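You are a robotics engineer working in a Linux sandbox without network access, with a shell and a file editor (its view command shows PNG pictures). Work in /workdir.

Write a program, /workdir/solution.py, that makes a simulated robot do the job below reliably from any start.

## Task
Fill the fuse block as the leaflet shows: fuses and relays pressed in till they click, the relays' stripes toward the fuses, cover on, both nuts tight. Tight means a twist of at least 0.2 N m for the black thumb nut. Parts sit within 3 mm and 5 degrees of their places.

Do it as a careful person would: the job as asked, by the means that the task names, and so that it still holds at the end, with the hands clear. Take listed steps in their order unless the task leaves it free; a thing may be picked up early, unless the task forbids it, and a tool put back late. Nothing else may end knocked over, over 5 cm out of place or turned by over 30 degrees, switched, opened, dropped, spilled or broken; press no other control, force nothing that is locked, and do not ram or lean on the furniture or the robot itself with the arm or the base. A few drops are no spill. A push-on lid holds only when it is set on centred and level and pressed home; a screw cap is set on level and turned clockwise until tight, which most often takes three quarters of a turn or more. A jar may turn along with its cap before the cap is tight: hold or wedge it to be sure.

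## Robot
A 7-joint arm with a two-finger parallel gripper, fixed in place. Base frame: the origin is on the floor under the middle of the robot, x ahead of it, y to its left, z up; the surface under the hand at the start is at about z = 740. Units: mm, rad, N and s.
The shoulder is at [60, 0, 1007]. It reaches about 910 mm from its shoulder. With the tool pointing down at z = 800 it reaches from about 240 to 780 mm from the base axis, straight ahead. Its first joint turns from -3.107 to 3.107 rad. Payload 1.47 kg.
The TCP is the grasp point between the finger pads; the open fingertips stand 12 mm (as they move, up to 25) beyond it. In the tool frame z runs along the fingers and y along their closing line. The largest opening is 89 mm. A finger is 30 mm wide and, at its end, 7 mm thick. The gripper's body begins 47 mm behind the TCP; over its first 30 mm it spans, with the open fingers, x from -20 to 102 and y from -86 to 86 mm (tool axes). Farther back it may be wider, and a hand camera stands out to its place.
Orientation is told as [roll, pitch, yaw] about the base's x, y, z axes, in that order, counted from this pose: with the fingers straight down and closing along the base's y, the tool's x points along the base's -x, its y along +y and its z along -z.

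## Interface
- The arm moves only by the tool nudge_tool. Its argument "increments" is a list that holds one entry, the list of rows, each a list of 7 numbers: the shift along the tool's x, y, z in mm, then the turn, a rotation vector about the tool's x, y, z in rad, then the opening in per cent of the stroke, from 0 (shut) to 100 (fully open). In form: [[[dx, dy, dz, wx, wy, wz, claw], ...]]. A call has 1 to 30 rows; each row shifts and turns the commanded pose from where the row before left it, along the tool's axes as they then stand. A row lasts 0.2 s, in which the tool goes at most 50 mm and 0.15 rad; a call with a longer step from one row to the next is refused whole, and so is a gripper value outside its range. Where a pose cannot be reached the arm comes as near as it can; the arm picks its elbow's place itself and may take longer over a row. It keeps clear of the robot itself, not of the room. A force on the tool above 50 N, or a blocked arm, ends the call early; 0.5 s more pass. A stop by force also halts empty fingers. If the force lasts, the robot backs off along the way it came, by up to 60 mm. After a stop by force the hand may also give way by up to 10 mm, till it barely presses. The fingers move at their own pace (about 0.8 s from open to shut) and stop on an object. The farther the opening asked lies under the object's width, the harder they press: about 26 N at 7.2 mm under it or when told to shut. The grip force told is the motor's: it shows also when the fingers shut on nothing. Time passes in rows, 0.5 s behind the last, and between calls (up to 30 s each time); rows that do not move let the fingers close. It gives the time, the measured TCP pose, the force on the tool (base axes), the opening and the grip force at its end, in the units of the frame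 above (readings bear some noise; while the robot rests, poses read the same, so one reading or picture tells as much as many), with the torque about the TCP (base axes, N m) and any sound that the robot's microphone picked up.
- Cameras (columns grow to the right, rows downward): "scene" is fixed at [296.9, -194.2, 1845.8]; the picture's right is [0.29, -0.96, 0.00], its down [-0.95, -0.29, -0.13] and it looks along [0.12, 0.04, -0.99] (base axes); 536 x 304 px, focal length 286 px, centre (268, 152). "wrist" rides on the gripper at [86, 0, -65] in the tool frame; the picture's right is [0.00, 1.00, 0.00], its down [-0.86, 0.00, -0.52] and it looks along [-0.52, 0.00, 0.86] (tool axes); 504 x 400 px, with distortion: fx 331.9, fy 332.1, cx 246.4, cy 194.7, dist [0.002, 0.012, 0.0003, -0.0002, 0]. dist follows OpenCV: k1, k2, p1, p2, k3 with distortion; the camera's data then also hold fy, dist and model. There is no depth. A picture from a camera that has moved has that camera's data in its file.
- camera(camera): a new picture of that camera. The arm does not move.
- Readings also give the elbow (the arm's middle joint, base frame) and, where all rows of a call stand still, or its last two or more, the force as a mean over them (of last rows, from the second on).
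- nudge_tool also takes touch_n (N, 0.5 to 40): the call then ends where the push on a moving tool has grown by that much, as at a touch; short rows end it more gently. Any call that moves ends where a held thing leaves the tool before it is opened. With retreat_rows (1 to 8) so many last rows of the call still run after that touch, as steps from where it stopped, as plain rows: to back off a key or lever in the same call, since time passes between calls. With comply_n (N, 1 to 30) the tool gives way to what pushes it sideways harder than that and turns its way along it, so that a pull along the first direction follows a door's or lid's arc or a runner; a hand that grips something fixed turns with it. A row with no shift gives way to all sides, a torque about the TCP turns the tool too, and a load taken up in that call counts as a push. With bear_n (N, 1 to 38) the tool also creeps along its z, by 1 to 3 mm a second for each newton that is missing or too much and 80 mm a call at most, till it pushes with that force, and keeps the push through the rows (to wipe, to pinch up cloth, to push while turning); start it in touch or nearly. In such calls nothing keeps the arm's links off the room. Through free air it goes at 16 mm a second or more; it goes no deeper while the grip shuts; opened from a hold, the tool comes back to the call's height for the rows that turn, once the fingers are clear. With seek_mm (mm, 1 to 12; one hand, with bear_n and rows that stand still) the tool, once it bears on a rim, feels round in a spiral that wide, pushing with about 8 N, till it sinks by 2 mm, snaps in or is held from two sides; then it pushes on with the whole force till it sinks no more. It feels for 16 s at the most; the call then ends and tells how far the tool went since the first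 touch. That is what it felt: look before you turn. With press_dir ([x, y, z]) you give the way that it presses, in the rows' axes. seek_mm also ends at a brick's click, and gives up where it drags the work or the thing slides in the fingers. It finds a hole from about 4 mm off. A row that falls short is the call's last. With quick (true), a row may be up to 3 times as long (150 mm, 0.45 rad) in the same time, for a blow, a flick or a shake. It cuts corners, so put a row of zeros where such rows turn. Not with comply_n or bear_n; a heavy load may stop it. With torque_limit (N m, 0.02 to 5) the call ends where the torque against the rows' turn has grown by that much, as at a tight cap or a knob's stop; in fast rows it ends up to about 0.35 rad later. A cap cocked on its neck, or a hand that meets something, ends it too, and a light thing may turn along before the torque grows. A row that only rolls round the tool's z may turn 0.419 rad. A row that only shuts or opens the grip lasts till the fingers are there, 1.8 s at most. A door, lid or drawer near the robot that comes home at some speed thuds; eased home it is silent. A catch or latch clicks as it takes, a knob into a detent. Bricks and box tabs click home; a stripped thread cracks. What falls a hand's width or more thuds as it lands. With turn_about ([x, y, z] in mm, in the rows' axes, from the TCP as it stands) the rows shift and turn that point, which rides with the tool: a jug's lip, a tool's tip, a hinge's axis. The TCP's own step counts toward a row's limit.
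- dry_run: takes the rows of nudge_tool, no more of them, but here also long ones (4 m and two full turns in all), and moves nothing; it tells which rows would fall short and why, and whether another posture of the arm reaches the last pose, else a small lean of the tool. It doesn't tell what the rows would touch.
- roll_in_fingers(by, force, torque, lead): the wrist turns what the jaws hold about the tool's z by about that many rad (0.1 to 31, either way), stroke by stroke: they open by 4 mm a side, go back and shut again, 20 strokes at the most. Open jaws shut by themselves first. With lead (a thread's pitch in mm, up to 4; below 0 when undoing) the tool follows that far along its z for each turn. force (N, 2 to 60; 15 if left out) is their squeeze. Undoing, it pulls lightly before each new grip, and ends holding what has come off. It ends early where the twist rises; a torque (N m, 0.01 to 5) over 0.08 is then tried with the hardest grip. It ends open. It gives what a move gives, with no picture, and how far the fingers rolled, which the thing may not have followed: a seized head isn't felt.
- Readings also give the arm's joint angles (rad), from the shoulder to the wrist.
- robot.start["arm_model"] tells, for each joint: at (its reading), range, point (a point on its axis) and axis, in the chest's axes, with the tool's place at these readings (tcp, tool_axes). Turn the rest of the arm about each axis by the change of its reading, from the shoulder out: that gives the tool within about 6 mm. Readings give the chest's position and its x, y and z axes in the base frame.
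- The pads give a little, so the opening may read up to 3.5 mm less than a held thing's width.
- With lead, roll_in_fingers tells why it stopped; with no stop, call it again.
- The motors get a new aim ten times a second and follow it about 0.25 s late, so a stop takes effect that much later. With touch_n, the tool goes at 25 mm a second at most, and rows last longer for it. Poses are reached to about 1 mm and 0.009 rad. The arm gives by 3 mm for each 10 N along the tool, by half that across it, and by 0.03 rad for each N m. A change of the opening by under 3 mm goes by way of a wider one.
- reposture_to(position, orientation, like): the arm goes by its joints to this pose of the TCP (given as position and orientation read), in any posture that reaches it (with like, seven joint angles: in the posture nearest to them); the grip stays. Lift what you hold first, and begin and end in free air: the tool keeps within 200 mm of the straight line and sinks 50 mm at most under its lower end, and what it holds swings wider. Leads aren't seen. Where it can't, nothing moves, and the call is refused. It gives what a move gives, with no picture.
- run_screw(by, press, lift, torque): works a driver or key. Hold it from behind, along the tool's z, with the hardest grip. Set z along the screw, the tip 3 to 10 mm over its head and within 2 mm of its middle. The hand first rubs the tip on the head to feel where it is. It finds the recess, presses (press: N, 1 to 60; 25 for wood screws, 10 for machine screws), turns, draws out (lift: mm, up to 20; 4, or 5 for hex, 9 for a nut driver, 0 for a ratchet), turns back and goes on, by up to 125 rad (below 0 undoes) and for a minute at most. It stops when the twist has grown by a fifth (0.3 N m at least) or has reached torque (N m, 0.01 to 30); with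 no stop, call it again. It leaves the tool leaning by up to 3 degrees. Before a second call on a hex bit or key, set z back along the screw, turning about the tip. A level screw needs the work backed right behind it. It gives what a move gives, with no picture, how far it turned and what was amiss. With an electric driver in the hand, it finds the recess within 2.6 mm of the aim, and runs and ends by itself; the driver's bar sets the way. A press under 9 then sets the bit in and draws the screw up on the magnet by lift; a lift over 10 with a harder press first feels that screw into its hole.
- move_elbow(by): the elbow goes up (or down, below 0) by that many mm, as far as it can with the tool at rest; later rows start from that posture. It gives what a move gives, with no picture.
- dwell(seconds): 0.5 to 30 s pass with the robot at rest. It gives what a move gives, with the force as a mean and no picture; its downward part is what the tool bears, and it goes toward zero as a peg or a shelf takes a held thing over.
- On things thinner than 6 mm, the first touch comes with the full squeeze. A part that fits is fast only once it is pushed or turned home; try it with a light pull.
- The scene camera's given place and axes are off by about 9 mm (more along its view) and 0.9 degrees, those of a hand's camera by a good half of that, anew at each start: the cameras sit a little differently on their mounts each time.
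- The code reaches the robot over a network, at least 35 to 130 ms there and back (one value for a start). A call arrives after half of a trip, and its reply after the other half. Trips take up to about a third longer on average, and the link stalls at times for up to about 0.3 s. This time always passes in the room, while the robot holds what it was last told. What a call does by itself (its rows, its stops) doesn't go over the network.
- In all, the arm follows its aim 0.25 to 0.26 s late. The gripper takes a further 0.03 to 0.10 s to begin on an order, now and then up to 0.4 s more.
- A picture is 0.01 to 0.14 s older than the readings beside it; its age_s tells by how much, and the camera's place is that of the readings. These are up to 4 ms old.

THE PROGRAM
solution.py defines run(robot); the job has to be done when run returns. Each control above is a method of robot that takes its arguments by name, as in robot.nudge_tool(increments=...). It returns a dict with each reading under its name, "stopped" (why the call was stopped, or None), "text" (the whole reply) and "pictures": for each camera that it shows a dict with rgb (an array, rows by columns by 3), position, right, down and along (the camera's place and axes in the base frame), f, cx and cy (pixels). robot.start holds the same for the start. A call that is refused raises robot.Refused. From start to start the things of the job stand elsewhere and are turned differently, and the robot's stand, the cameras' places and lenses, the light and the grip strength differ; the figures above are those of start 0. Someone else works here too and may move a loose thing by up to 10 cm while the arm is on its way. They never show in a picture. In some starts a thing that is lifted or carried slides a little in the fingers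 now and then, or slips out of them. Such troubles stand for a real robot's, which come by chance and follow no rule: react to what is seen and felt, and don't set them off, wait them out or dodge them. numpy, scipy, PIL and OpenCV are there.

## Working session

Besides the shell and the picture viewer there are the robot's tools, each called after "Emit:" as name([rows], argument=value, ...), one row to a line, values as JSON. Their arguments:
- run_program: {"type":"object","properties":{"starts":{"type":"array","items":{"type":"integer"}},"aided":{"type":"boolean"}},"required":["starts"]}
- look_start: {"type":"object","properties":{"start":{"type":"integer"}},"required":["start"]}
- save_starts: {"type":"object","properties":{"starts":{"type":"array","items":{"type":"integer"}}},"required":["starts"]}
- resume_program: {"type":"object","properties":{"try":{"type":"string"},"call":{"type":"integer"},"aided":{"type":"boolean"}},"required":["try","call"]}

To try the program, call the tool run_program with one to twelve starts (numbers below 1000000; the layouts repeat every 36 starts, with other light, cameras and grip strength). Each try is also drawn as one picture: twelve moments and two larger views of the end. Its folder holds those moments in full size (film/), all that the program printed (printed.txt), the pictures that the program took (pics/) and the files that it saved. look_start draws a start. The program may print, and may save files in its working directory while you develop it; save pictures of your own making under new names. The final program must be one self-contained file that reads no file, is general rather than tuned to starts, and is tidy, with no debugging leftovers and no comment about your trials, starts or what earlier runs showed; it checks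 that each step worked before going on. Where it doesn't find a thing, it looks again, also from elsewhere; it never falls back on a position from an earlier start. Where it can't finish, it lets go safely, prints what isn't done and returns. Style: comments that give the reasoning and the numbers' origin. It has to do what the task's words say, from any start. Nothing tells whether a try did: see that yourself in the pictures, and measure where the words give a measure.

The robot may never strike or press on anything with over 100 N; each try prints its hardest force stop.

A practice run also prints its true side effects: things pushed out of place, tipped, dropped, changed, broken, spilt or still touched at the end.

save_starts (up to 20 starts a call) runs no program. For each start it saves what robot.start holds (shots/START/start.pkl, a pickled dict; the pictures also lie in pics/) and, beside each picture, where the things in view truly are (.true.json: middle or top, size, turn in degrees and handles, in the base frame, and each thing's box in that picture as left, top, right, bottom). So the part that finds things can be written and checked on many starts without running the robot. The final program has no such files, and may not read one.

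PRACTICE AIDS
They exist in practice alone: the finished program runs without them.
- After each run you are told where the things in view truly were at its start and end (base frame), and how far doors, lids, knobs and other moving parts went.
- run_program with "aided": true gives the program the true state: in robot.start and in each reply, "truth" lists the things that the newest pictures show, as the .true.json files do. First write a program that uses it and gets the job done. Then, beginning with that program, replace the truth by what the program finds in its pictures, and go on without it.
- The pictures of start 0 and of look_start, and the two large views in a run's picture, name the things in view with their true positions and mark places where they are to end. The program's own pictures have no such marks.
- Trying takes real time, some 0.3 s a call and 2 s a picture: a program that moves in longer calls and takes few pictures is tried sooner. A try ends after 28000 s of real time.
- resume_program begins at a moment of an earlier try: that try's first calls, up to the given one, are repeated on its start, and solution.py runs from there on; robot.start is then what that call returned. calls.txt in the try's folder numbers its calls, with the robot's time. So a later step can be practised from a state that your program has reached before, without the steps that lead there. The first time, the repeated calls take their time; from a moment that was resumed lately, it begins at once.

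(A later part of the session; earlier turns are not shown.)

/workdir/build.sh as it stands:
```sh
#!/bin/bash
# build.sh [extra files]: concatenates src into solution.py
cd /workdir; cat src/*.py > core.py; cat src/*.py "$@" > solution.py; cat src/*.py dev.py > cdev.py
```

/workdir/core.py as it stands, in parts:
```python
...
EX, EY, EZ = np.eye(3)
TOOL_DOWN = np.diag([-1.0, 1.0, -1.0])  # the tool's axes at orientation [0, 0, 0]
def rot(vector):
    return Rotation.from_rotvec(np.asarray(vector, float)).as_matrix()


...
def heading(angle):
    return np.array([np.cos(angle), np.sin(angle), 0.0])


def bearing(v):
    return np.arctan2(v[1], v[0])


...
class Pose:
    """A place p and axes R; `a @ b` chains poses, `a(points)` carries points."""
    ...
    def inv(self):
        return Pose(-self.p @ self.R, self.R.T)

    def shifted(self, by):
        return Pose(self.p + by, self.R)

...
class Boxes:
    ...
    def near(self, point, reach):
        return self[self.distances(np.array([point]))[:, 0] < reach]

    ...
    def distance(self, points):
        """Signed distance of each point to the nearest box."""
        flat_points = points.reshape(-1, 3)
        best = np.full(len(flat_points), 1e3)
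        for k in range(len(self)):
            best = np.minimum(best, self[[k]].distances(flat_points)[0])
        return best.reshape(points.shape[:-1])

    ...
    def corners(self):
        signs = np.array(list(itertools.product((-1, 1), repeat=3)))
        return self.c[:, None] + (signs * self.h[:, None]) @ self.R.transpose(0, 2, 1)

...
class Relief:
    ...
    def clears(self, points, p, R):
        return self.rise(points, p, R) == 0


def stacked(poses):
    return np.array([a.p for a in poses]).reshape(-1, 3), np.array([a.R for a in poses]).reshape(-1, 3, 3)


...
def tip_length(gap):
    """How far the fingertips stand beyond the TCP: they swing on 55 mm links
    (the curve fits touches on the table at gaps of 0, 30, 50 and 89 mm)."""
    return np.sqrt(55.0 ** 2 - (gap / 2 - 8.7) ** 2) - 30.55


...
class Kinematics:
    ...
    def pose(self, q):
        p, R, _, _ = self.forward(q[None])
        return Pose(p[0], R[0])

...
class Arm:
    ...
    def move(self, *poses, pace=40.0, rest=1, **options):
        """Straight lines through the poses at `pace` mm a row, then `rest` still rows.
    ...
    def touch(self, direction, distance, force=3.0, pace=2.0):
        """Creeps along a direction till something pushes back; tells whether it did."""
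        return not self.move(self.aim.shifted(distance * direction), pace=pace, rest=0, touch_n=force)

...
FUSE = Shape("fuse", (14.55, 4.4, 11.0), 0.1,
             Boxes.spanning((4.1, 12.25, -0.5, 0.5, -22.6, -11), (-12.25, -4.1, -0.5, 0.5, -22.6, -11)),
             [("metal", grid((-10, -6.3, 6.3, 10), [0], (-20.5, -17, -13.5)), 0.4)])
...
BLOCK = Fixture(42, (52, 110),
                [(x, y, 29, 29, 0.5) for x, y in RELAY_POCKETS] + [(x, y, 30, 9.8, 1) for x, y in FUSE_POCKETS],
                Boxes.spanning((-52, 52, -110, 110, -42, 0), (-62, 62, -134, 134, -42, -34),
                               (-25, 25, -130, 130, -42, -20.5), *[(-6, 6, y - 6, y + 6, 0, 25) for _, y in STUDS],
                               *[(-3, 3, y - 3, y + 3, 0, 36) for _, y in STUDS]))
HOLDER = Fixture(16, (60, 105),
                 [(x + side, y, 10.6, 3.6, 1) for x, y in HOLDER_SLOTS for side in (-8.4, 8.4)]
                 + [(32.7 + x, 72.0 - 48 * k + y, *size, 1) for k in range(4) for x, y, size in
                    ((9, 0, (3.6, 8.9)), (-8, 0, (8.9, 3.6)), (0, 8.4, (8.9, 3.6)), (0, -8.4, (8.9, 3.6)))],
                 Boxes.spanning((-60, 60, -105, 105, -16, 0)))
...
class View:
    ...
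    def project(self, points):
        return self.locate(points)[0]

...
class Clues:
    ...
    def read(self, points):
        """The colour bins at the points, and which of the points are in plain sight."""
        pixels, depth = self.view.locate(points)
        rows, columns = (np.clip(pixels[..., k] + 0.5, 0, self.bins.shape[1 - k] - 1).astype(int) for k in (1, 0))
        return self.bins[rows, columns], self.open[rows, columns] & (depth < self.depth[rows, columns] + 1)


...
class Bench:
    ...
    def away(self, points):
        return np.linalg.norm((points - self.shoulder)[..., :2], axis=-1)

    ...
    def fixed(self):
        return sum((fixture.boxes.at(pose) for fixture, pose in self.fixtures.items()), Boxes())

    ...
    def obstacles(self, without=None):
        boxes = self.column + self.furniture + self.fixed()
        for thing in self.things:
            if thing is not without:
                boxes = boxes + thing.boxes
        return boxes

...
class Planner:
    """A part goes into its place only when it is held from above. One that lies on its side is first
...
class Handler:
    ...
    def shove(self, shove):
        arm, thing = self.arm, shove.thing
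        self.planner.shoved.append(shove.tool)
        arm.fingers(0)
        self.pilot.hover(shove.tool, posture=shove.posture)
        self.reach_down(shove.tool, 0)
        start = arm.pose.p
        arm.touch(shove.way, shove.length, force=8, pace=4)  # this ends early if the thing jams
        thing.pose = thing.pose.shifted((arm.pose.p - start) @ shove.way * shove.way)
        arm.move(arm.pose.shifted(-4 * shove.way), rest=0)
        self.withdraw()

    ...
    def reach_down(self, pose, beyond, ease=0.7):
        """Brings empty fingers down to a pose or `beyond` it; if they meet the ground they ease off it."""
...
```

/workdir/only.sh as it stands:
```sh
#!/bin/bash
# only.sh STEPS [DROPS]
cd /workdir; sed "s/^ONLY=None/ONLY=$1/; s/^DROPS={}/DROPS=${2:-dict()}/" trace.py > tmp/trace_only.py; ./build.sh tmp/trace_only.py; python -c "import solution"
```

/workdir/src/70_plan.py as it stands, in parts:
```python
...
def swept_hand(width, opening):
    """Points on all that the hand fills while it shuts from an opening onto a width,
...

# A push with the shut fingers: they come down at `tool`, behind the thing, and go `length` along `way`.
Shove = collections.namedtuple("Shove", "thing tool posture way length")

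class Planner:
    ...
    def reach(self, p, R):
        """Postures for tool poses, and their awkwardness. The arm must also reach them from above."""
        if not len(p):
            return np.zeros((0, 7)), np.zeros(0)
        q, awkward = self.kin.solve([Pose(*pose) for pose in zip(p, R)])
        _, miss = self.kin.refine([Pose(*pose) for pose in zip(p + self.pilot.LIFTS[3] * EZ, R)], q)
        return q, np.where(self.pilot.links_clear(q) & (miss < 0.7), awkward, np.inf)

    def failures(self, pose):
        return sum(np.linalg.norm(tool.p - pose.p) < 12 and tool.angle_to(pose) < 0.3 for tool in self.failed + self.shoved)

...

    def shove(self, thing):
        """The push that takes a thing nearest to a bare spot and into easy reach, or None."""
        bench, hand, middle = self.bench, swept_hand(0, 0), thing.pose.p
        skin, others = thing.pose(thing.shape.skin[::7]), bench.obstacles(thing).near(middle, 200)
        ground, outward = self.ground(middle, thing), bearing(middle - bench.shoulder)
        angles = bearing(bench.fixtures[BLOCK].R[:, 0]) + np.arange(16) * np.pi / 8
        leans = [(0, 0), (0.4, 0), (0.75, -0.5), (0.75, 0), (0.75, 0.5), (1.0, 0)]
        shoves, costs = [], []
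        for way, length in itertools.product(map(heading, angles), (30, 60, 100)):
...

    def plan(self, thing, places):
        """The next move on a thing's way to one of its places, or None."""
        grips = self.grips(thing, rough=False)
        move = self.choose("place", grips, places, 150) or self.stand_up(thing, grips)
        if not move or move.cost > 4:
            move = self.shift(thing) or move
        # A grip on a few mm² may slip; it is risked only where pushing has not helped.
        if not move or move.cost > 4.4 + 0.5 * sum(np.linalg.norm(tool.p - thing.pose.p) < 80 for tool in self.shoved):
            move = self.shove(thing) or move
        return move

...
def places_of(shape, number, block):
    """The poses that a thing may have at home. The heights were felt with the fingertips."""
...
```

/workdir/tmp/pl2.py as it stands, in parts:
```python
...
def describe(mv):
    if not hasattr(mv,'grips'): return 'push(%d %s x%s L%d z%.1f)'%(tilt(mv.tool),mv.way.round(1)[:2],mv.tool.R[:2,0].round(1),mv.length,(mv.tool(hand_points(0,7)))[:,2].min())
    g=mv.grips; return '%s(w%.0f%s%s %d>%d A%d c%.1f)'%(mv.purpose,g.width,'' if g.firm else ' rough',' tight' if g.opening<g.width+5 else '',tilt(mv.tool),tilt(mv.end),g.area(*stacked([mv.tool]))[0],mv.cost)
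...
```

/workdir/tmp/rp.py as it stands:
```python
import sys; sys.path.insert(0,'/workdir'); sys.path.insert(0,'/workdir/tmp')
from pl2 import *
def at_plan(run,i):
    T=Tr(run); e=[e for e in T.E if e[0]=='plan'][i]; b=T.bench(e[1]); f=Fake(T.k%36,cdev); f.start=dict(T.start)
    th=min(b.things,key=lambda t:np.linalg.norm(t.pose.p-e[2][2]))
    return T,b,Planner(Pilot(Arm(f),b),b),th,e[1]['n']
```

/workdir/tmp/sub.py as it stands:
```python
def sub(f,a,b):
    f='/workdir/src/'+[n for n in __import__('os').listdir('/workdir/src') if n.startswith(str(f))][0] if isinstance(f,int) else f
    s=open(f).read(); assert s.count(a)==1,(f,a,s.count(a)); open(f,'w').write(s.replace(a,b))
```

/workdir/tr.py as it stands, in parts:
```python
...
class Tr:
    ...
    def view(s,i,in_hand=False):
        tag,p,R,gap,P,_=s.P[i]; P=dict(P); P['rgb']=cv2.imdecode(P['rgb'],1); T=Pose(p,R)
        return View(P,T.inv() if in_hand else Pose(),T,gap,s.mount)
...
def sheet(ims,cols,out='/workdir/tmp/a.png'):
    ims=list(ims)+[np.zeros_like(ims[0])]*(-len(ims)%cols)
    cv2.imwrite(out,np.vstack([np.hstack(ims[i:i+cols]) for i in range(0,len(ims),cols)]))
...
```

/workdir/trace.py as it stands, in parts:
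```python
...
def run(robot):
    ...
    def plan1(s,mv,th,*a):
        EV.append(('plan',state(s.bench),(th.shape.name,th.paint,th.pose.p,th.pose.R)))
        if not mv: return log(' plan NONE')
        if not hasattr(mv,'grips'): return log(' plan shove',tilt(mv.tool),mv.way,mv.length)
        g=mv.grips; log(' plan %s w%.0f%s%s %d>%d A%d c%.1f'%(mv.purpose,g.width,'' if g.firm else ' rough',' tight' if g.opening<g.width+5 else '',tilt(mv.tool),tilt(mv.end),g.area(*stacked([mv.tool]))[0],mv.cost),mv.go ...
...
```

```bash
cd /workdir && cat src/54_find.py; tail -40 runs/030_start64/trace.txt; cat tmp/pl2.py
```

```text
# ---------------------------------------------------------------- finding the loose things

CUBE_TURNS = Rotation.create_group("O").as_matrix()  # the 24 ways to lay a box


def support(shape, paint, p, R, clues):
    """How well each of many poses fits the colours: their sum, in which a view that shows
    the whole body in its paint counts about 1, and the number of views that show the body."""
    marks = [(paint, shape.core, 1.0), *shape.marks]
    points = np.concatenate([mark[1] for mark in marks]) @ R.transpose(0, 2, 1) + p[:, None]
    cuts = np.cumsum([len(mark[1]) for mark in marks])[:-1]
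    faces = 2 / shape.half / (1 / shape.half).sum()  # the faces' areas against the mean silhouette
    total, shown = np.zeros(len(p)), np.zeros(len(p))
    for clue in clues:
        bins, seen = (np.split(a, cuts, axis=1) for a in clue.read(points))
        eye = ((clue.view.eye - p)[:, None] @ R)[:, 0]
        odds = clue.odds[paint][bins[0]]
        for (tone, places, weight), own, free in zip(shape.marks, bins[1:], seen[1:]):
            odds = np.maximum(odds, 0.6 * clue.odds[tone][bins[0]] - 0.3)  # a mark may be in front of the body
            enter, leave = shape.body.passage(0, places, eye[:, None] - places)
            # Seen against the body, a mark only counts as far as it differs from the paint.
            telling = clue.odds[tone][own] - (enter < leave) * np.maximum(clue.odds[paint][own], 0)
            total += weight * (np.maximum(telling, -1) * (free & ((enter > leave) | (leave < 0)))).mean(1)
        # Of two poses that stay inside the paint, the one that covers more of it is the likelier.
        total += (odds * seen[0]).mean(1) * (1 if shape.turned else np.abs(unit(eye)) @ faces)
        shown += seen[0].mean(1)
    return total, shown


class Ground:
    """What a loose thing can lie on: the table, the fixtures and what is fitted. Legs may stand in the openings."""

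    def __init__(self, bench):
        def relief(boxes):
            return Relief(boxes, bench.table - 1, bench.fixtures[BLOCK].p, 450, 1)

        solid = bench.solid()
        holes = sum((fixture.holes.at(pose) for fixture, pose in bench.fixtures.items()), Boxes())
        self.top, self.firm = relief(solid.grown(-1)), relief(solid.grown(-2))
        self.firm.z[relief(holes.grown(2.5)).z > bench.table] = bench.table - 1

    def doubt(self, shape, p, R):
        """How much it speaks against each pose that it reaches into the ground or floats above it."""
        core, corners = (points @ R.transpose(0, 2, 1) + p[:, None] for points in (shape.core, shape.corners))
        buried = (core[..., 2] < self.firm.under(core)).mean(1)
        sunk = np.clip((self.firm.under(corners) - corners[..., 2]).max(1), 0, 12)
        floating = np.clip((corners[..., 2] - self.top.under(corners)).min(1), 0, 12)
        return buried + 0.03 * sunk + 0.01 * sunk ** 2 + 0.004 * floating


def merit(shape, paint, p, R, clues, ground):
    return support(shape, paint, p, R, clues)[0] - len(clues) * ground.doubt(shape, p, R)


def best_pose(shape, paint, near, clues, ground, level, random):
    """A random search for the pose of most merit, `level` on the ground or anyhow. Each way
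    to lie first finds its own place; then the better ones breed, by ever smaller steps."""
    turns = np.eye(3)[None] if shape is COVER or shape is NUT and level else CUBE_TURNS
    count = 144 if level else 480
    R = turns[np.arange(count) % len(turns)]
    R = rot(np.outer(np.linspace(0, np.pi, count), EZ) + (not level) * random.normal(0, 0.3, (count, 3))) @ R
    p, merits = np.tile(near, (count, 1)), np.full(count, -np.inf)
    new_p, new_R = p.copy(), R.copy()
    for step, spread in enumerate(np.geomspace(6, 0.4, 20 if level else 30)):
        if level:
            new_p[:, 2] = ground.top.under(new_p) + 1 - (shape.corners @ new_R[:, 2].T).min(0)
        new = merit(shape, paint, new_p, new_R, clues, ground)
        better = new > merits
        p[better], R[better], merits[better] = new_p[better], new_R[better], new[better]
        if step > 6:
            order = np.argsort(-merits)
            best, worst = order[random.integers(0, int(count * spread / 12) + 2, count // 3)], order[-(count // 3):]
            p[worst], R[worst], merits[worst] = p[best], R[best], merits[best]
        shifts, twists = random.normal(0, spread, (2, count, 3)) * (random.random((2, count, 1)) < 0.75)
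        new_p = p + 0.7 * shifts
        new_R = rot(1.3 * twists * (EZ if level else 1) / np.abs(shape.corners).max()) @ R
        if step > 6:
            new_R[::4] = new_R[::4] @ turns[random.integers(0, len(turns), count // 4)]
    return Pose(p[merits.argmax()], R[merits.argmax()])


def fit_edges(shape, pose, sights, slack, reaches=(2.5, 1.5, 1.0)):
    """Moves a shape till its edges lie on the pictures' edges. sights: views, each with a test of which
    points it shows; slack: how far each coordinate may plausibly go (mm, in the outer axes; turns at
    20 mm); reaches: how far to look for an edge (mm). Returns the pose and the share of edges met."""
    def placed(x):
        return pose.nudged(x * slack / (1, 1, 1, 20, 20, 20))

    def misses(x, marks):
        at = placed(x)
        return np.concatenate([((view.project(at(points)) - pixels) * normals).sum(1) * weights
                               for view, points, pixels, normals, weights in marks] + [0.5 * x])

    x = np.zeros(6)
    for reach in reaches:
        at, marks, count = placed(x), [], 0
        for view, shows in sights:
            points, tangents, outward, weights = shape.outline(at.inv()(view.eye))
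            scale = view.focal[0] / np.linalg.norm(view.eye - at.p)
            pixels, normals, strength = view.find_edges(at(points), tangents @ at.R.T, outward @ at.R.T,
                                                        max(1.5, reach * scale))
            shown = shows(at(points))
            good = shown & (strength > 7)
            count += shown.sum()
            marks.append((view, points[good], pixels[good], normals[good], weights[good]))
        fit = least_squares(misses, x, args=(marks,), loss="cauchy", f_scale=0.5, xtol=1e-4, ftol=1e-4)
        x = fit.x
    return placed(x), (np.abs(fit.fun[:-6]) < 0.9).sum() / max(count, 1)


def levelled(R):
    """The nearest way to lie with one axis plumb, and the angle to it."""
    k = np.abs(R[2]).argmax()
    turn = np.cross(R[:, k] * np.sign(R[2, k]), EZ)
    return rot(unit(turn) * np.arcsin(np.linalg.norm(turn))) @ R, np.arcsin(np.linalg.norm(turn))


class Finder:
    """Reads a few views together, and brings the bench's list of things up to date."""

    def __init__(self, views, bench):
        self.bench, self.random = bench, np.random.default_rng(len(views))
        self.clues = [Clues(view, bench) for view in views]
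        self.ground = Ground(bench)

    def facing(self, point):
        """The views that show a place, nearest first."""
        around = point + grid((-10, 10), (-10, 10), (0, 8))
        clues = [clue for clue in self.clues if clue.read(around)[1].mean() > 0.2]
        return sorted(clues, key=lambda clue: np.linalg.norm(clue.view.eye - point))[:7]

    def judge(self, thing):
        """The mean support that a thing has, and from how many views."""
        total, shown = support(thing.shape, thing.paint, *stacked([thing.pose]), self.facing(thing.pose.p))
        return total[0] / max(shown[0], 0.1), shown[0]

    def misses(self, thing):
        """Whether the views show that a thing is gone. Its support is then near -1; glare only takes it to 0."""
        backing, shown = self.judge(thing)
        return shown > 0.7 and backing < -0.2

    def sharpen(self, thing, clues):
        """Fits a thing to the edges. It is taken to lie level if that fits about as well."""
        shape, table = thing.shape, self.bench.table
        sights = [(clue.view, lambda points, clue=clue: clue.read(points)[1]) for clue in clues]
        lean = 3.0 * (shape in (FUSE, RELAY) or thing.pose.R[2, 2] < 0.999)
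        thing.pose, thing.grade = fit_edges(shape, thing.pose, sights, np.array([2, 2, 2, lean, lean, 3]))
        R, angle = levelled(thing.pose.R)
        height = thing.pose.p[2] + (shape.corners @ R[2]).min() - table
        resting = abs(height) < 1.5
        alone = resting and self.bench.obstacles().distance(thing.pose(shape.corners)).min() > 8  # nothing to lean on
        if angle < 0.12 + 0.1 * alone:
            pose, grade = fit_edges(shape, Pose(thing.pose.p - resting * height * EZ, R), sights,
                                    np.array([2, 2, 0 if resting else 2, 0, 0, 3]), (1.0,))
            if grade > thing.grade - 0.05 - 0.2 * alone or angle < 0.04:
                thing.pose, thing.grade = pose, grade
        if shape is not COVER:  # the edges alone don't tell which way round it is
            R = thing.pose.R @ CUBE_TURNS[np.abs(np.abs(CUBE_TURNS) @ shape.half - shape.half).max(1) < 1]
            thing.pose.R = R[merit(shape, thing.paint, np.tile(thing.pose.p, (len(R), 1)), R, clues, self.ground).argmax()]

    def explain(self, shape, paint, near, tries, guess=None):
        """The thing of this kind that fits best at a place, or None. True fits meet
        0.7 or more of the edges, false ones 0.6 at most or they lack the colour."""
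        clues, found = self.facing(near), []
        for attempt in range(-(guess is not None), tries):
            if len(clues) < 2:
                break
            thing = Thing(shape, paint, guess if attempt < 0 else best_pose(
                shape, paint, near, clues, self.ground, attempt == 0, self.random))
            # Less colour will do for a thing that is where it was expected, if its edges fit well.
            least = 0.1 if attempt < 0 else 0.3
            if self.judge(thing)[0] < least - 0.05:
                if attempt > 0:
                    break
                continue
            self.sharpen(thing, clues)
            backing, shown = self.judge(thing)
            if thing.grade > 0.55 and backing > least and thing.grade + 0.5 * backing > 0.95 and shown > 1.3 + 0.4 * (len(self.clues) > 4):
                found.append((thing.grade + 0.5 * backing, thing))
                if thing.grade > 0.78:
                    break
        return max(found, key=lambda entry: entry[0], default=(0, None))[1]

    def votes(self, cells, tones):
        """For each tone, how far the views agree on it at each cell."""
        sums, count = np.zeros((len(tones),) + cells.shape[:-1]), 0
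        for clue in self.clues:
            bins, seen = clue.read(cells)
            count = count + seen
            for tone, total in zip(tones, sums):
                total[seen] += clue.odds[tone][bins[seen]]
        return np.where(count > 1, sums / (count + 0.3), -0.3)

    def seeds(self, cells):
        """For each paint, the middles of small patches of it, best first."""
        seeds, paints = {}, {paint for _, paint in KIT}
        for paint, vote in zip(paints, self.votes(cells, paints)):
            near, wide = gaussian_filter(vote, (1, 1, 0)), gaussian_filter(vote, (6, 6, 0))
            score = near - 0.7 * wide
            peak = (near > 0.1) & (near > wide + 0.4) & (score == maximum_filter(score, (7, 7, 13)))
            seeds[paint] = cells[peak][np.argsort(-score[peak])]
        return seeds

    def fallen_cover(self):
        """Over the grey block its handle does not stand out: there the cover is known by its two eyelets."""
        cells = self.bench.cells(self.bench.fixtures[BLOCK].p, (160, 260), np.arange(12, 100, 4), 3)
        brass = gaussian_filter(self.votes(cells, ["brass"])[0], (1.5, 1.5, 0))
        peak = (brass > -0.5) & (brass == maximum_filter(brass, 7))
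        found = []
        for a, b in itertools.combinations(cells[peak][np.argsort(-brass[peak])][:12], 2):
            if abs(np.linalg.norm(b - a) - np.ptp(EYELETS[:, 0])) < 5:
                yaw = bearing(b - a)
                for roll in (0, 0.2, -0.2, 0.4, -0.4):
                    R = turn_between(heading(yaw), unit(b - a)) @ rot(yaw * EZ) @ rot(roll * EX)
                    guess = Pose((a + b) / 2 - R @ EYELETS.mean(0), R)
                    found.append(self.explain(COVER, "grey", guess.p, 0, guess))
        return max(filter(None, found), key=lambda thing: thing.grade, default=None)

    def bare(self, middle, reach):
        """The places with plain mat for 40 mm all round."""
        cells = self.bench.cells(middle, reach, [0], 8.0)[:, :, 0]
        mat = self.votes(cells, ["mat"])[0] > 0.4
        return cells[distance_transform_edt(np.pad(mat, 1))[1:-1, 1:-1] >= 5]

    def claim(self, thing):
        for clue in self.clues:
            clue.set_aside(thing)

    def update(self, middle, reach, focus=None):
        """Forgets the things that are no longer where they were, fits the one in `focus` anew and
        searches a rectangle of the table for others. Returns the things that were placed now."""
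        bench, fresh = self.bench, []
        for thing in [thing for thing in bench.things if thing is not focus]:
            if not thing.fitted and self.misses(thing):
                bench.things.remove(thing)
            else:
                self.claim(thing)

        def add(thing):
            if thing:
                fresh.append(thing)
                bench.things.append(thing)
                self.claim(thing)

        if focus:
            bench.things = [thing for thing in bench.things if thing is not focus]
            add(self.explain(*focus.kind, focus.pose.p, 4, focus.pose))
        cells = bench.cells(middle, reach, (5, 14, 25, 37, 50, 64, 78))
        seeds = self.seeds(cells)
        for kind, count in KIT.items():  # large things first, so that no small one is seen in them
            for seed in seeds[kind[1]]:
                short = len(bench.loose(kind, fitted=True)) < count
                if self.votes(seed + grid((-3, 3), (-3, 3), [0]), [kind[1]]).mean() > 0:
                    add(self.explain(*kind, seed, 4 if short else 1))
            if kind[0] is COVER and not bench.loose(kind, fitted=True):
                add(self.fallen_cover())
            # One too many: the one that was not seen now has been moved here.
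            for thing in sorted(bench.loose(kind), key=lambda thing: thing.grade if thing in fresh else 0.75):
                if len(bench.loose(kind, fitted=True)) > count:
                    bench.things.remove(thing)
        return [thing for thing in fresh if thing in bench.things]


 647  plan NONE
 649  plan NONE
 649   TROUBLE no way to take the orange fuse
 649   recover gap 88.9 [606.4  87.7 850.2]
 659  measure #92+2 orange fuse [612.1 102.5 753.1] d [-0.2  0.2 -0.1] zax 0.00 g0.89 
 661  plan NONE
 663  plan NONE
 664  plan NONE
 666  plan NONE
 667  plan NONE
 669  plan NONE
 671  plan NONE
 672  plan NONE
 672   TROUBLE no way to take the orange fuse
 672   recover gap 88.9 [607.   87.5 850.2]
 682  measure #94+2 orange fuse [612.1 102.7 753.3] d [-0.   0.1  0.2] zax 0.08 g0.91 
 684  plan NONE
 685  plan NONE
 687  plan NONE
 689  plan NONE
 690  plan NONE
 692  plan NONE
 694  plan NONE
 696  plan NONE
 696   TROUBLE no way to take the orange fuse
 696   recover gap 88.9 [607.3  87.5 849.8]
 706  measure #96+2 orange fuse [612.1 102.5 753. ] d [-0.  -0.2 -0.3] zax 0.00 g0.87 
 709  plan NONE
 711  plan NONE
 712  plan NONE
 714  plan NONE
 716  plan NONE
 717  plan NONE
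 719  plan NONE
 721  plan NONE
 721   TROUBLE no way to take the orange fuse
 721   recover gap 88.9 [606.3  88.  850.5]
 725   TROUBLE fuse F4 could not be fitted
 725   recover gap 88.9 [606.3  88.  852.4]
 728 end t=970 pics 99
import sys,glob; sys.path.insert(0,'/workdir'); sys.path.insert(0,'/workdir/tmp')
from tr import *
import cdev
from fake import Fake
def tilt(T): return int(round(np.degrees(np.arccos(np.clip(-T.R[2,2],-1,1)))*(1 if T.R[2,0]>-.01 else -1)))
def mid(t):
    c=t.shape.corners; return t.pose((c.min(0)+c.max(0))/2)
def setup(k):
    """k<36: old datasets; else newest traced run of that start"""
    if k<36:
        import pl; return pl.setup(k)+(None,)
    T=Tr(sorted(glob.glob(f'/workdir/runs/*_start{k}'))[0].split('/')[-1]); b=T.bench([e for e in T.E if e[0]=='survey'][0][1])
    f=Fake(k%36,cdev); f.start=dict(T.start); return b,Planner(Pilot(Arm(f),b),b),T
def detect(b,T):
    n=[e for e in T.E if e[0]=='survey'][0][1]['n']; tr={}
    for p in T.P[:n]:
        for t in p[5] or []: tr[(t['name'],*np.round(t['centre'][:2]))]=t
    left=[t for t in tr.values() if t['name'].split()[-1] in('fuse','relay','nut','cover')]; out=[]
    for th in b.things:
        m=[t for t in left if t['name'].endswith(th.shape.name) and (t['name'].startswith(th.paint.split()[-1]) or th.shape is COVER) and np.linalg.norm(mid(th)-t['centre'])<8]
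        if m:
            left.remove(m[0]); e=mid(th)-m[0]['centre']; a=np.degrees(np.arccos(np.clip(th.pose.R[2,2],-1,1)))
            if abs(a-m[0]['tilt'])>5 or np.abs(e).max()>3: out.append('%s e%s tilt %d/%d'%(th,e.round(1),a,m[0]['tilt']))
        else: out.append('FALSE %s %s'%(th,mid(th).round()))
    return out+['MISSING %s %s %d'%(t['name'],t['centre'],t['tilt']) for t in left]
def describe(mv):
    if not hasattr(mv,'grips'): return 'push(%d %s x%s L%d z%.1f)'%(tilt(mv.tool),mv.way.round(1)[:2],mv.tool.R[:2,0].round(1),mv.length,(mv.tool(hand_points(0,7)))[:,2].min())
    g=mv.grips; return '%s(w%.0f%s%s %d>%d A%d c%.1f)'%(mv.purpose,g.width,'' if g.firm else ' rough',' tight' if g.opening<g.width+5 else '',tilt(mv.tool),tilt(mv.end),g.area(*stacked([mv.tool]))[0],mv.cost)
if __name__=='__main__':
  for k in eval(sys.argv[1]):
    b,P,T=setup(k); print('==',k,*(detect(b,T) if T else ())); total=0
    for name,sh,paint,i in STEPS:
        c=b.loose((sh,paint))
        if not c: continue
        th=min(c,key=lambda t:np.linalg.norm(t.pose.p-b.fixtures[BLOCK].p)); out=[]; d=np.linalg.norm((th.pose.p-b.shoulder)[:2]); worst=0
        for step in range(6):
            mv=P.plan(th,places_of(sh,i,b.fixtures[BLOCK]))
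            if not mv: out.append('NONE'); th.pose=places_of(sh,i,b.fixtures[BLOCK])[0]; break
            out.append(('[%s]'%mv.thing if mv.thing is not th else '')+describe(mv))
            if not hasattr(mv,'grips'):
                th.pose=P.resting(sh,np.r_[(th.pose.p+mv.way*mv.length)[:2],b.table],levelled(th.pose.R)[0]); continue
            mv.thing.pose=mv.goal.shifted(-2*EZ*(mv.purpose=='slot')); worst=max(worst,mv.cost)
            if mv.purpose=='place': break
        th.fitted=True; total+=len(out)
        if len(sys.argv)>2 or 'NONE' in out or len(out)>3 or worst>3.2 or 'push' in str(out): print('  %-12s d%d'%(th,d),*out)
    print('   moves',total)
```

```bash
cd /workdir && grep -n -A28 "== fuse F4" runs/030_start64/trace.txt | cut -c1-170; cat > tmp/d64.py <<'E'
from rp import *
T=Tr('030_start64'); pl=[e for e in T.E if e[0]=='plan']; print(len(pl))
T,b,P,th,n=at_plan('030_start64',len(pl)-8)
print(th,th.pose.p,th.pose.R.round(2),n)
B=b.fixtures[BLOCK]; print('in block',B.inv()(th.pose.p),(B.R.T@th.pose.R).round(2),'table',b.table)
print('holder in block',B.inv()(b.fixtures[HOLDER].p),(B.R.T@b.fixtures[HOLDER].R).round(2))
for t in b.things:
    if np.linalg.norm(t.pose.p-th.pose.p)<150: print(t,t.fitted,B.inv()(t.pose.p).round(0))
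ims=[]
for i in (n-2,n-1):
    v=T.view(i); im=v.rgb[...,::-1].copy()
    for c in v.project(b.fixed().corners()):
        for a,bb in ((0,1),(0,2),(0,4),(1,3),(1,5),(2,3),(2,6),(3,7),(4,5),(4,6),(5,7),(6,7)):
            cv2.line(im,tuple(int(x) for x in c[a]),tuple(int(x) for x in c[bb]),(0,255,255),1)
    ims.append(im); ims.append(v.rgb[...,::-1].copy())
sheet(ims,2)
E
cd tmp && python d64.py
```

```text
102: 492 == fuse F4 t=737
103- 496  measure #78+2 orange fuse [612.4 102.6 753.4] d [ 0.1 -0.1  0.1] zax -0.00 g0.83 
104- 498  plan NONE
105- 500  plan NONE
106- 502  plan NONE
107- 503  plan NONE
108- 505  plan NONE
109- 507  plan NONE
110- 509  plan NONE
111- 510  plan NONE
112- 510   TROUBLE no way to take the orange fuse
113- 510   recover gap 88.9 [607.1  87.7 850.2]
114- 520  measure #80+2 orange fuse [612.2 102.4 753.1] d [-0.1 -0.1 -0.3] zax 0.00 g0.83 
115- 522  plan NONE
116- 524  plan NONE
117- 525  plan NONE
118- 527  plan NONE
119- 529  plan NONE
120- 530  plan NONE
121- 532  plan NONE
122- 534  plan NONE
123- 534   TROUBLE no way to take the orange fuse
124- 534   recover gap 88.9 [607.   87.4 850.1]
125- 542  measure #82+2 orange fuse [612.3 102.2 753.2] d [ 0.  -0.2  0.2] zax 0.00 g0.82 
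126- 544  plan NONE
127- 546  plan NONE
128- 547  plan NONE
129- 549  plan NONE
130- 551  plan NONE
91
orange fuse [612.12 102.52 752.98] [[-0.32 -0.   -0.95]
 [-0.95  0.    0.32]
 [ 0.    1.    0.  ]] 98
in block [  41.61 -127.81  -29.33] [[-0.32 -0.   -0.95]
 [-0.95  0.    0.32]
 [ 0.    1.    0.  ]] table 740.3067233968555
holder in block [ -17.74 -269.93  -26.  ] [[ 1. -0.  0.]
 [ 0.  1.  0.]
 [ 0.  0.  1.]]
black relay True [ 27. -21.   6.]
white relay True [ 27. -63.   6.]
orange fuse False [  42. -128.  -29.]
```

View /workdir/tmp/a.png

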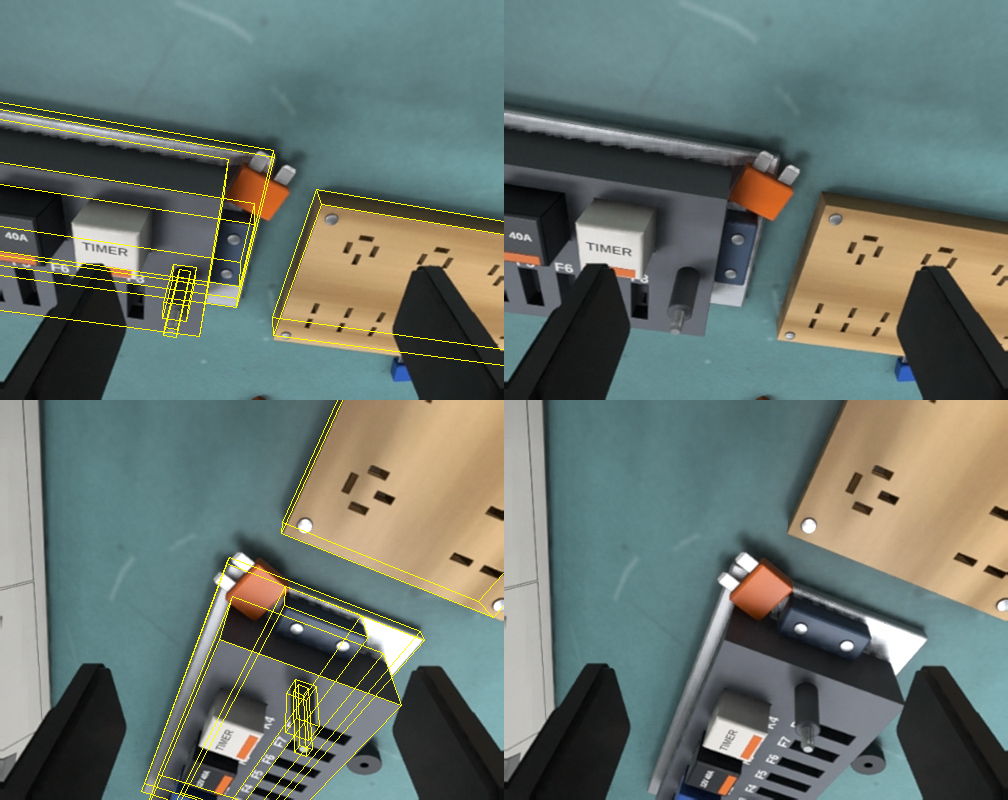

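```bash
cd /workdir && cp -r src tmp/src_before_drag && cat > tmp/e1.py <<'E'
from sub import sub
s=open('/workdir/src/70_plan.py').read()
a=s.index('    def shove(self, thing):'); b=s.index('    def plan(self, thing, places):')
new='''    def tracks(self, thing):
        """The ways and lengths by which a thing can slide, and their costs: it should end on a bare spot in easy reach."""
        bench, middle = self.bench, thing.pose.p
        skin, others = thing.pose(thing.shape.skin[::7]), bench.obstacles(thing).near(middle, 200)
        for k, length in itertools.product(range(16), (30, 60, 100)):
            way = bench.fixtures[BLOCK].R @ heading(k * np.pi / 8)
            track, end = np.outer(np.arange(0, length + 1, 5), way), middle + length * way
            room = others.distance(skin + track[:, None]).min(1)
            if room.min() > min(room[0], 0) - 1 and bench.away(end) < max(bench.away(middle) - 5, 700):
                yield way, track, (np.linalg.norm(bench.bare - end, axis=1).min() / 20 + length / 100
                                   + max(bench.away(end) - 700, 0) / 30)

    def shove(self, thing):
        """The best push, or None. Where the fingers cannot get behind the thing, they bear on its top and drag it."""
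        bench, hand, middle, skin = self.bench, swept_hand(0, 0), thing.pose.p, thing.pose(thing.shape.skin)
        ground, outward = self.ground(middle, thing), bearing(middle - bench.shoulder)
        top = skin[np.linalg.norm((skin - middle)[:, :2], axis=1) < 7, 2].max()
        leans = [(0, 0), (0.4, 0), (0.75, -0.5), (0.75, 0), (0.75, 0.5), (1.0, 0)]
        shoves, costs = [], []

        def offer(tool, way, track, drag, cost):
            shoves.append(Shove(thing, tool, None, way, np.linalg.norm(track[-1]), drag))
            costs.append(cost + 1.5 * self.failures(tool))

        for (way, track, cost), (lean, side), spin in itertools.product(self.tracks(thing), leans, np.arange(8) * np.pi / 4):
            R = rot(lean * heading(outward + side - np.pi / 2)) @ bench.fixtures[BLOCK].R @ rot(spin * EZ) @ TOOL_DOWN
            points, beside, along = hand @ R.T, np.cross(EZ, way), np.tile(R, (len(track), 1, 1))
            lowest = points[:, 2].min()
            tips = points[points[:, 2] - lowest < top - bench.table]
            back = ((middle - skin) @ way).max() + (tips @ way).max() + 2
            p = np.r_[middle[:2], bench.table + 0.7 - lowest] - back * way - (tips @ beside).mean() * beside
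            rise = ground.rise(hand, p + track, along).max()
            if bench.table + rise < middle[2] - 1:  # the fingers bear on it below its middle
                offer(Pose(p + rise * EZ, R), way, track, False, cost + lean + rise / 8 - np.ptp(tips @ beside) / 40)
            for ahead in (0, 5, 10) if lean == 0 else ():
                p = np.r_[middle[:2], top - tip_length(0) * R[2, 2]] + ahead * way
                if ground.clears(hand, p + track - EZ, along).all():
                    offer(Pose(p, R), way, track, True, cost + 2 + ahead / 10)
        q, awkward = self.reach(*stacked([shove.tool for shove in shoves]))
        costs = costs + awkward + self.reach(*stacked([s.tool.shifted(s.length * s.way) for s in shoves]))[1] / 2
        if np.isfinite(costs).any():
            return shoves[costs.argmin()]._replace(posture=q[costs.argmin()])

'''
open('/workdir/src/70_plan.py','w').write(s[:a]+new+s[b:])
sub(70,'''# A push with the shut fingers: they come down at `tool`, behind the thing, and go `length` along `way`.
Shove = collections.namedtuple("Shove", "thing tool posture way length")''','''# A push with the shut fingers: they come down at `tool`, behind the thing or for a `drag` on top of it,
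# and go `length` along `way`.
Shove = collections.namedtuple("Shove", "thing tool posture way length drag")''')
sub(75,'''        self.reach_down(shove.tool, 0)
        start = arm.pose.p
        arm.touch(shove.way, shove.length, force=8, pace=4)  # this ends early if the thing jams
        thing.pose = thing.pose.shifted((arm.pose.p - start) @ shove.way * shove.way)
        arm.move(arm.pose.shifted(-4 * shove.way), rest=0)
''','''        self.reach_down(shove.tool, 4 * shove.drag, ease=0.7 * (not shove.drag))
        start = arm.pose.p
        # Either way the move ends early if the thing jams.
        if shove.drag:
            arm.move(arm.pose.shifted(shove.length * shove.way), pace=3, rest=0, bear_n=5, touch_n=12)
        else:
            arm.touch(shove.way, shove.length, force=8, pace=4)
        thing.pose = thing.pose.shifted((arm.pose.p - start) @ shove.way * shove.way)
        arm.move(arm.pose.shifted(4 * (EZ if shove.drag else -shove.way)), rest=0)
''')
E
cd tmp && python e1.py && cd .. && sed -i "s/return log(' plan shove',tilt(mv.tool),mv.way,mv.length)/return log(' plan shove',tilt(mv.tool),mv.way,mv.length,'DRAG' if mv.drag else '')/" trace.py && ./only.sh "[3,7]" && cat > tmp/d64.py <<'E'
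from rp import *
import time
T=Tr('030_start64'); pl=[e for e in T.E if e[0]=='plan']
T,b,P,th,n=at_plan('030_start64',len(pl)-8)
t=time.time(); mv=P.plan(th,places_of(FUSE,3,b.fixtures[BLOCK])); print(describe(mv),mv.drag,mv.tool.p,time.time()-t)
E
cd tmp && python d64.py
```

```text
push(0 [ 0.9 -0.4] x[ 1. -0.] L59 z757.4) True [612.12 102.52 781.14] 2.1334245204925537
```

Emit:
run_program(starts=[64], aided=true)

```text
start 64: the program ran to its end; ended at 293 s after 202 calls; force stops 0; side effects: none; picture: runs/031_start64/film.png
truly, at the start (base frame, mm): clear cover middle [560.0, 531.0, 763.0], turned -19.0 degrees; black relay middle [354.0, -42.0, 760.0], turned 174.0 degrees; blue relay middle [680.0, 183.0, 760.0], turned -116.0 degrees; black relay middle [679.0, -177.0, 760.0], turned -122.0 degrees; white relay middle [607.0, -182.0, 760.0], turned -125.0 degrees; green blade fuse middle [378.0, 244.0, 744.0], turned 165.0 degrees; yellow blade fuse middle [434.0, 109.0, 744.0], turned -176.0 degrees; red blade fuse middle [643.0, 24.0, 744.0], turned -50.0 degrees; orange blade fuse middle [617.0, 100.0, 752.0], turned 85.0 degrees; blue blade fuse middle [462.0, -63.0, 744.0], turned -165.0 degrees; yellow blade fuse middle [407.0, -126.0, 744.0], turned -107.0 degrees; orange blade fuse middle [358.0, 49.0, 744.0], turned 53.0 degrees; green blade fuse middle [397.0, 152.0, 744.0], turned 93.0 degrees; black thumb nut middle [483.0, 210.0, 747.0], turned -44.0 degrees; black thumb nut middle [403.0, 324.0, 747.0], turned -166.0 degrees
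truly, at the end (base frame, mm): clear cover middle [560.0, 531.0, 763.0], turned -19.0 degrees; black relay middle [354.0, -42.0, 760.0], turned 174.0 degrees; blue relay middle [680.0, 183.0, 760.0], turned -116.0 degrees; black relay middle [679.0, -177.0, 760.0], turned -122.0 degrees; white relay middle [597.0, 167.0, 782.0], turned -90.0 degrees; green blade fuse middle [378.0, 244.0, 744.0], turned 165.0 degrees; yellow blade fuse middle [434.0, 109.0, 744.0], turned -176.0 degrees; red blade fuse middle [643.0, 24.0, 744.0], turned -50.0 degrees; orange blade fuse middle [544.0, 240.0, 779.0], turned 90.0 degrees; blue blade fuse middle [462.0, -63.0, 744.0], turned -165.0 degrees; yellow blade fuse middle [407.0, -126.0, 744.0], turned -107.0 degrees; orange blade fuse middle [358.0, 49.0, 744.0], turned 53.0 degrees; green blade fuse middle [397.0, 152.0, 744.0], turned 93.0 degrees; black thumb nut middle [483.0, 210.0, 747.0], turned -44.0 degrees; black thumb nut middle [403.0, 324.0, 747.0], turned -166.0 degrees
All parts clicked, the cover is on and both nuts are tight.
```

```bash
cd /workdir && sed -n '/F4/,$p' runs/031_start64/trace.txt | cut -c1-170; nproc
```

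```text
 122 == fuse F4 t=172
 126  measure #28+2 orange fuse [612.3 102.4 753.6] d [ 0.2 -0.3  0.3] zax -0.00 g0.84 
 128  plan shove 0 [ 0.9 -0.4  0. ] 60.00000000000001 DRAG
 133     touch3 [ 0.7 -0.  -0.7]   
 136     seek [ 55.  -23.9 -15.9] free  
 143  measure #30+2 orange fuse [639.1  92.6 750.7] d [-27.9  12.8  -2.9] zax 0.43 g0.84 
 143  plan slot w29 13>-52 A72 c1.2 [ 520.3 -123.5  770. ]
 148     touch3 [ 0.1  1.  -2.1] free  
 150   pick #33 hover 1.30/1.00 e [ 0.2  1.2 -1.2] gap 29.8 true-held [ 1.9 -0.3  1.1] tilt 67
 156   hold #34  true-held [-0.1  0.   2.3] tilt 3
 161     touch2 [ 0.6 -0.2  0.5]   
 168  measure #35+2 orange fuse [ 521.  -123.   768.6] d [0.7 0.5 0.1] zax 1.00 g0.88 
 169  plan place w9 0>0 A348 c0.2 [543.6 240.4 784.6]
 174     touch3 [-0.3  0.6 -0.9] free  
 175   pick #38 hover 0.27/1.00 e [-0.2  0.4 -0.9] gap 9.1 true-held [-0.5 -0.6  0.2] tilt 2
 179   hold #39  true-held [-0.3 -0.3  0.4] tilt 1
 182     touch4 [0.3 0.2 7.2]   
 189     seek [-0.9 -2.   0.8]    it sank and bears again, or is held from t
 191     touch3 [0.2 0.9 1.2]  snap 
 192   recover gap 88.5 [543.1 240.5 834.3]
 194 end t=293 pics 41
2
```

```bash
cd /workdir && ./only.sh None
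```

```text
(no output)
```

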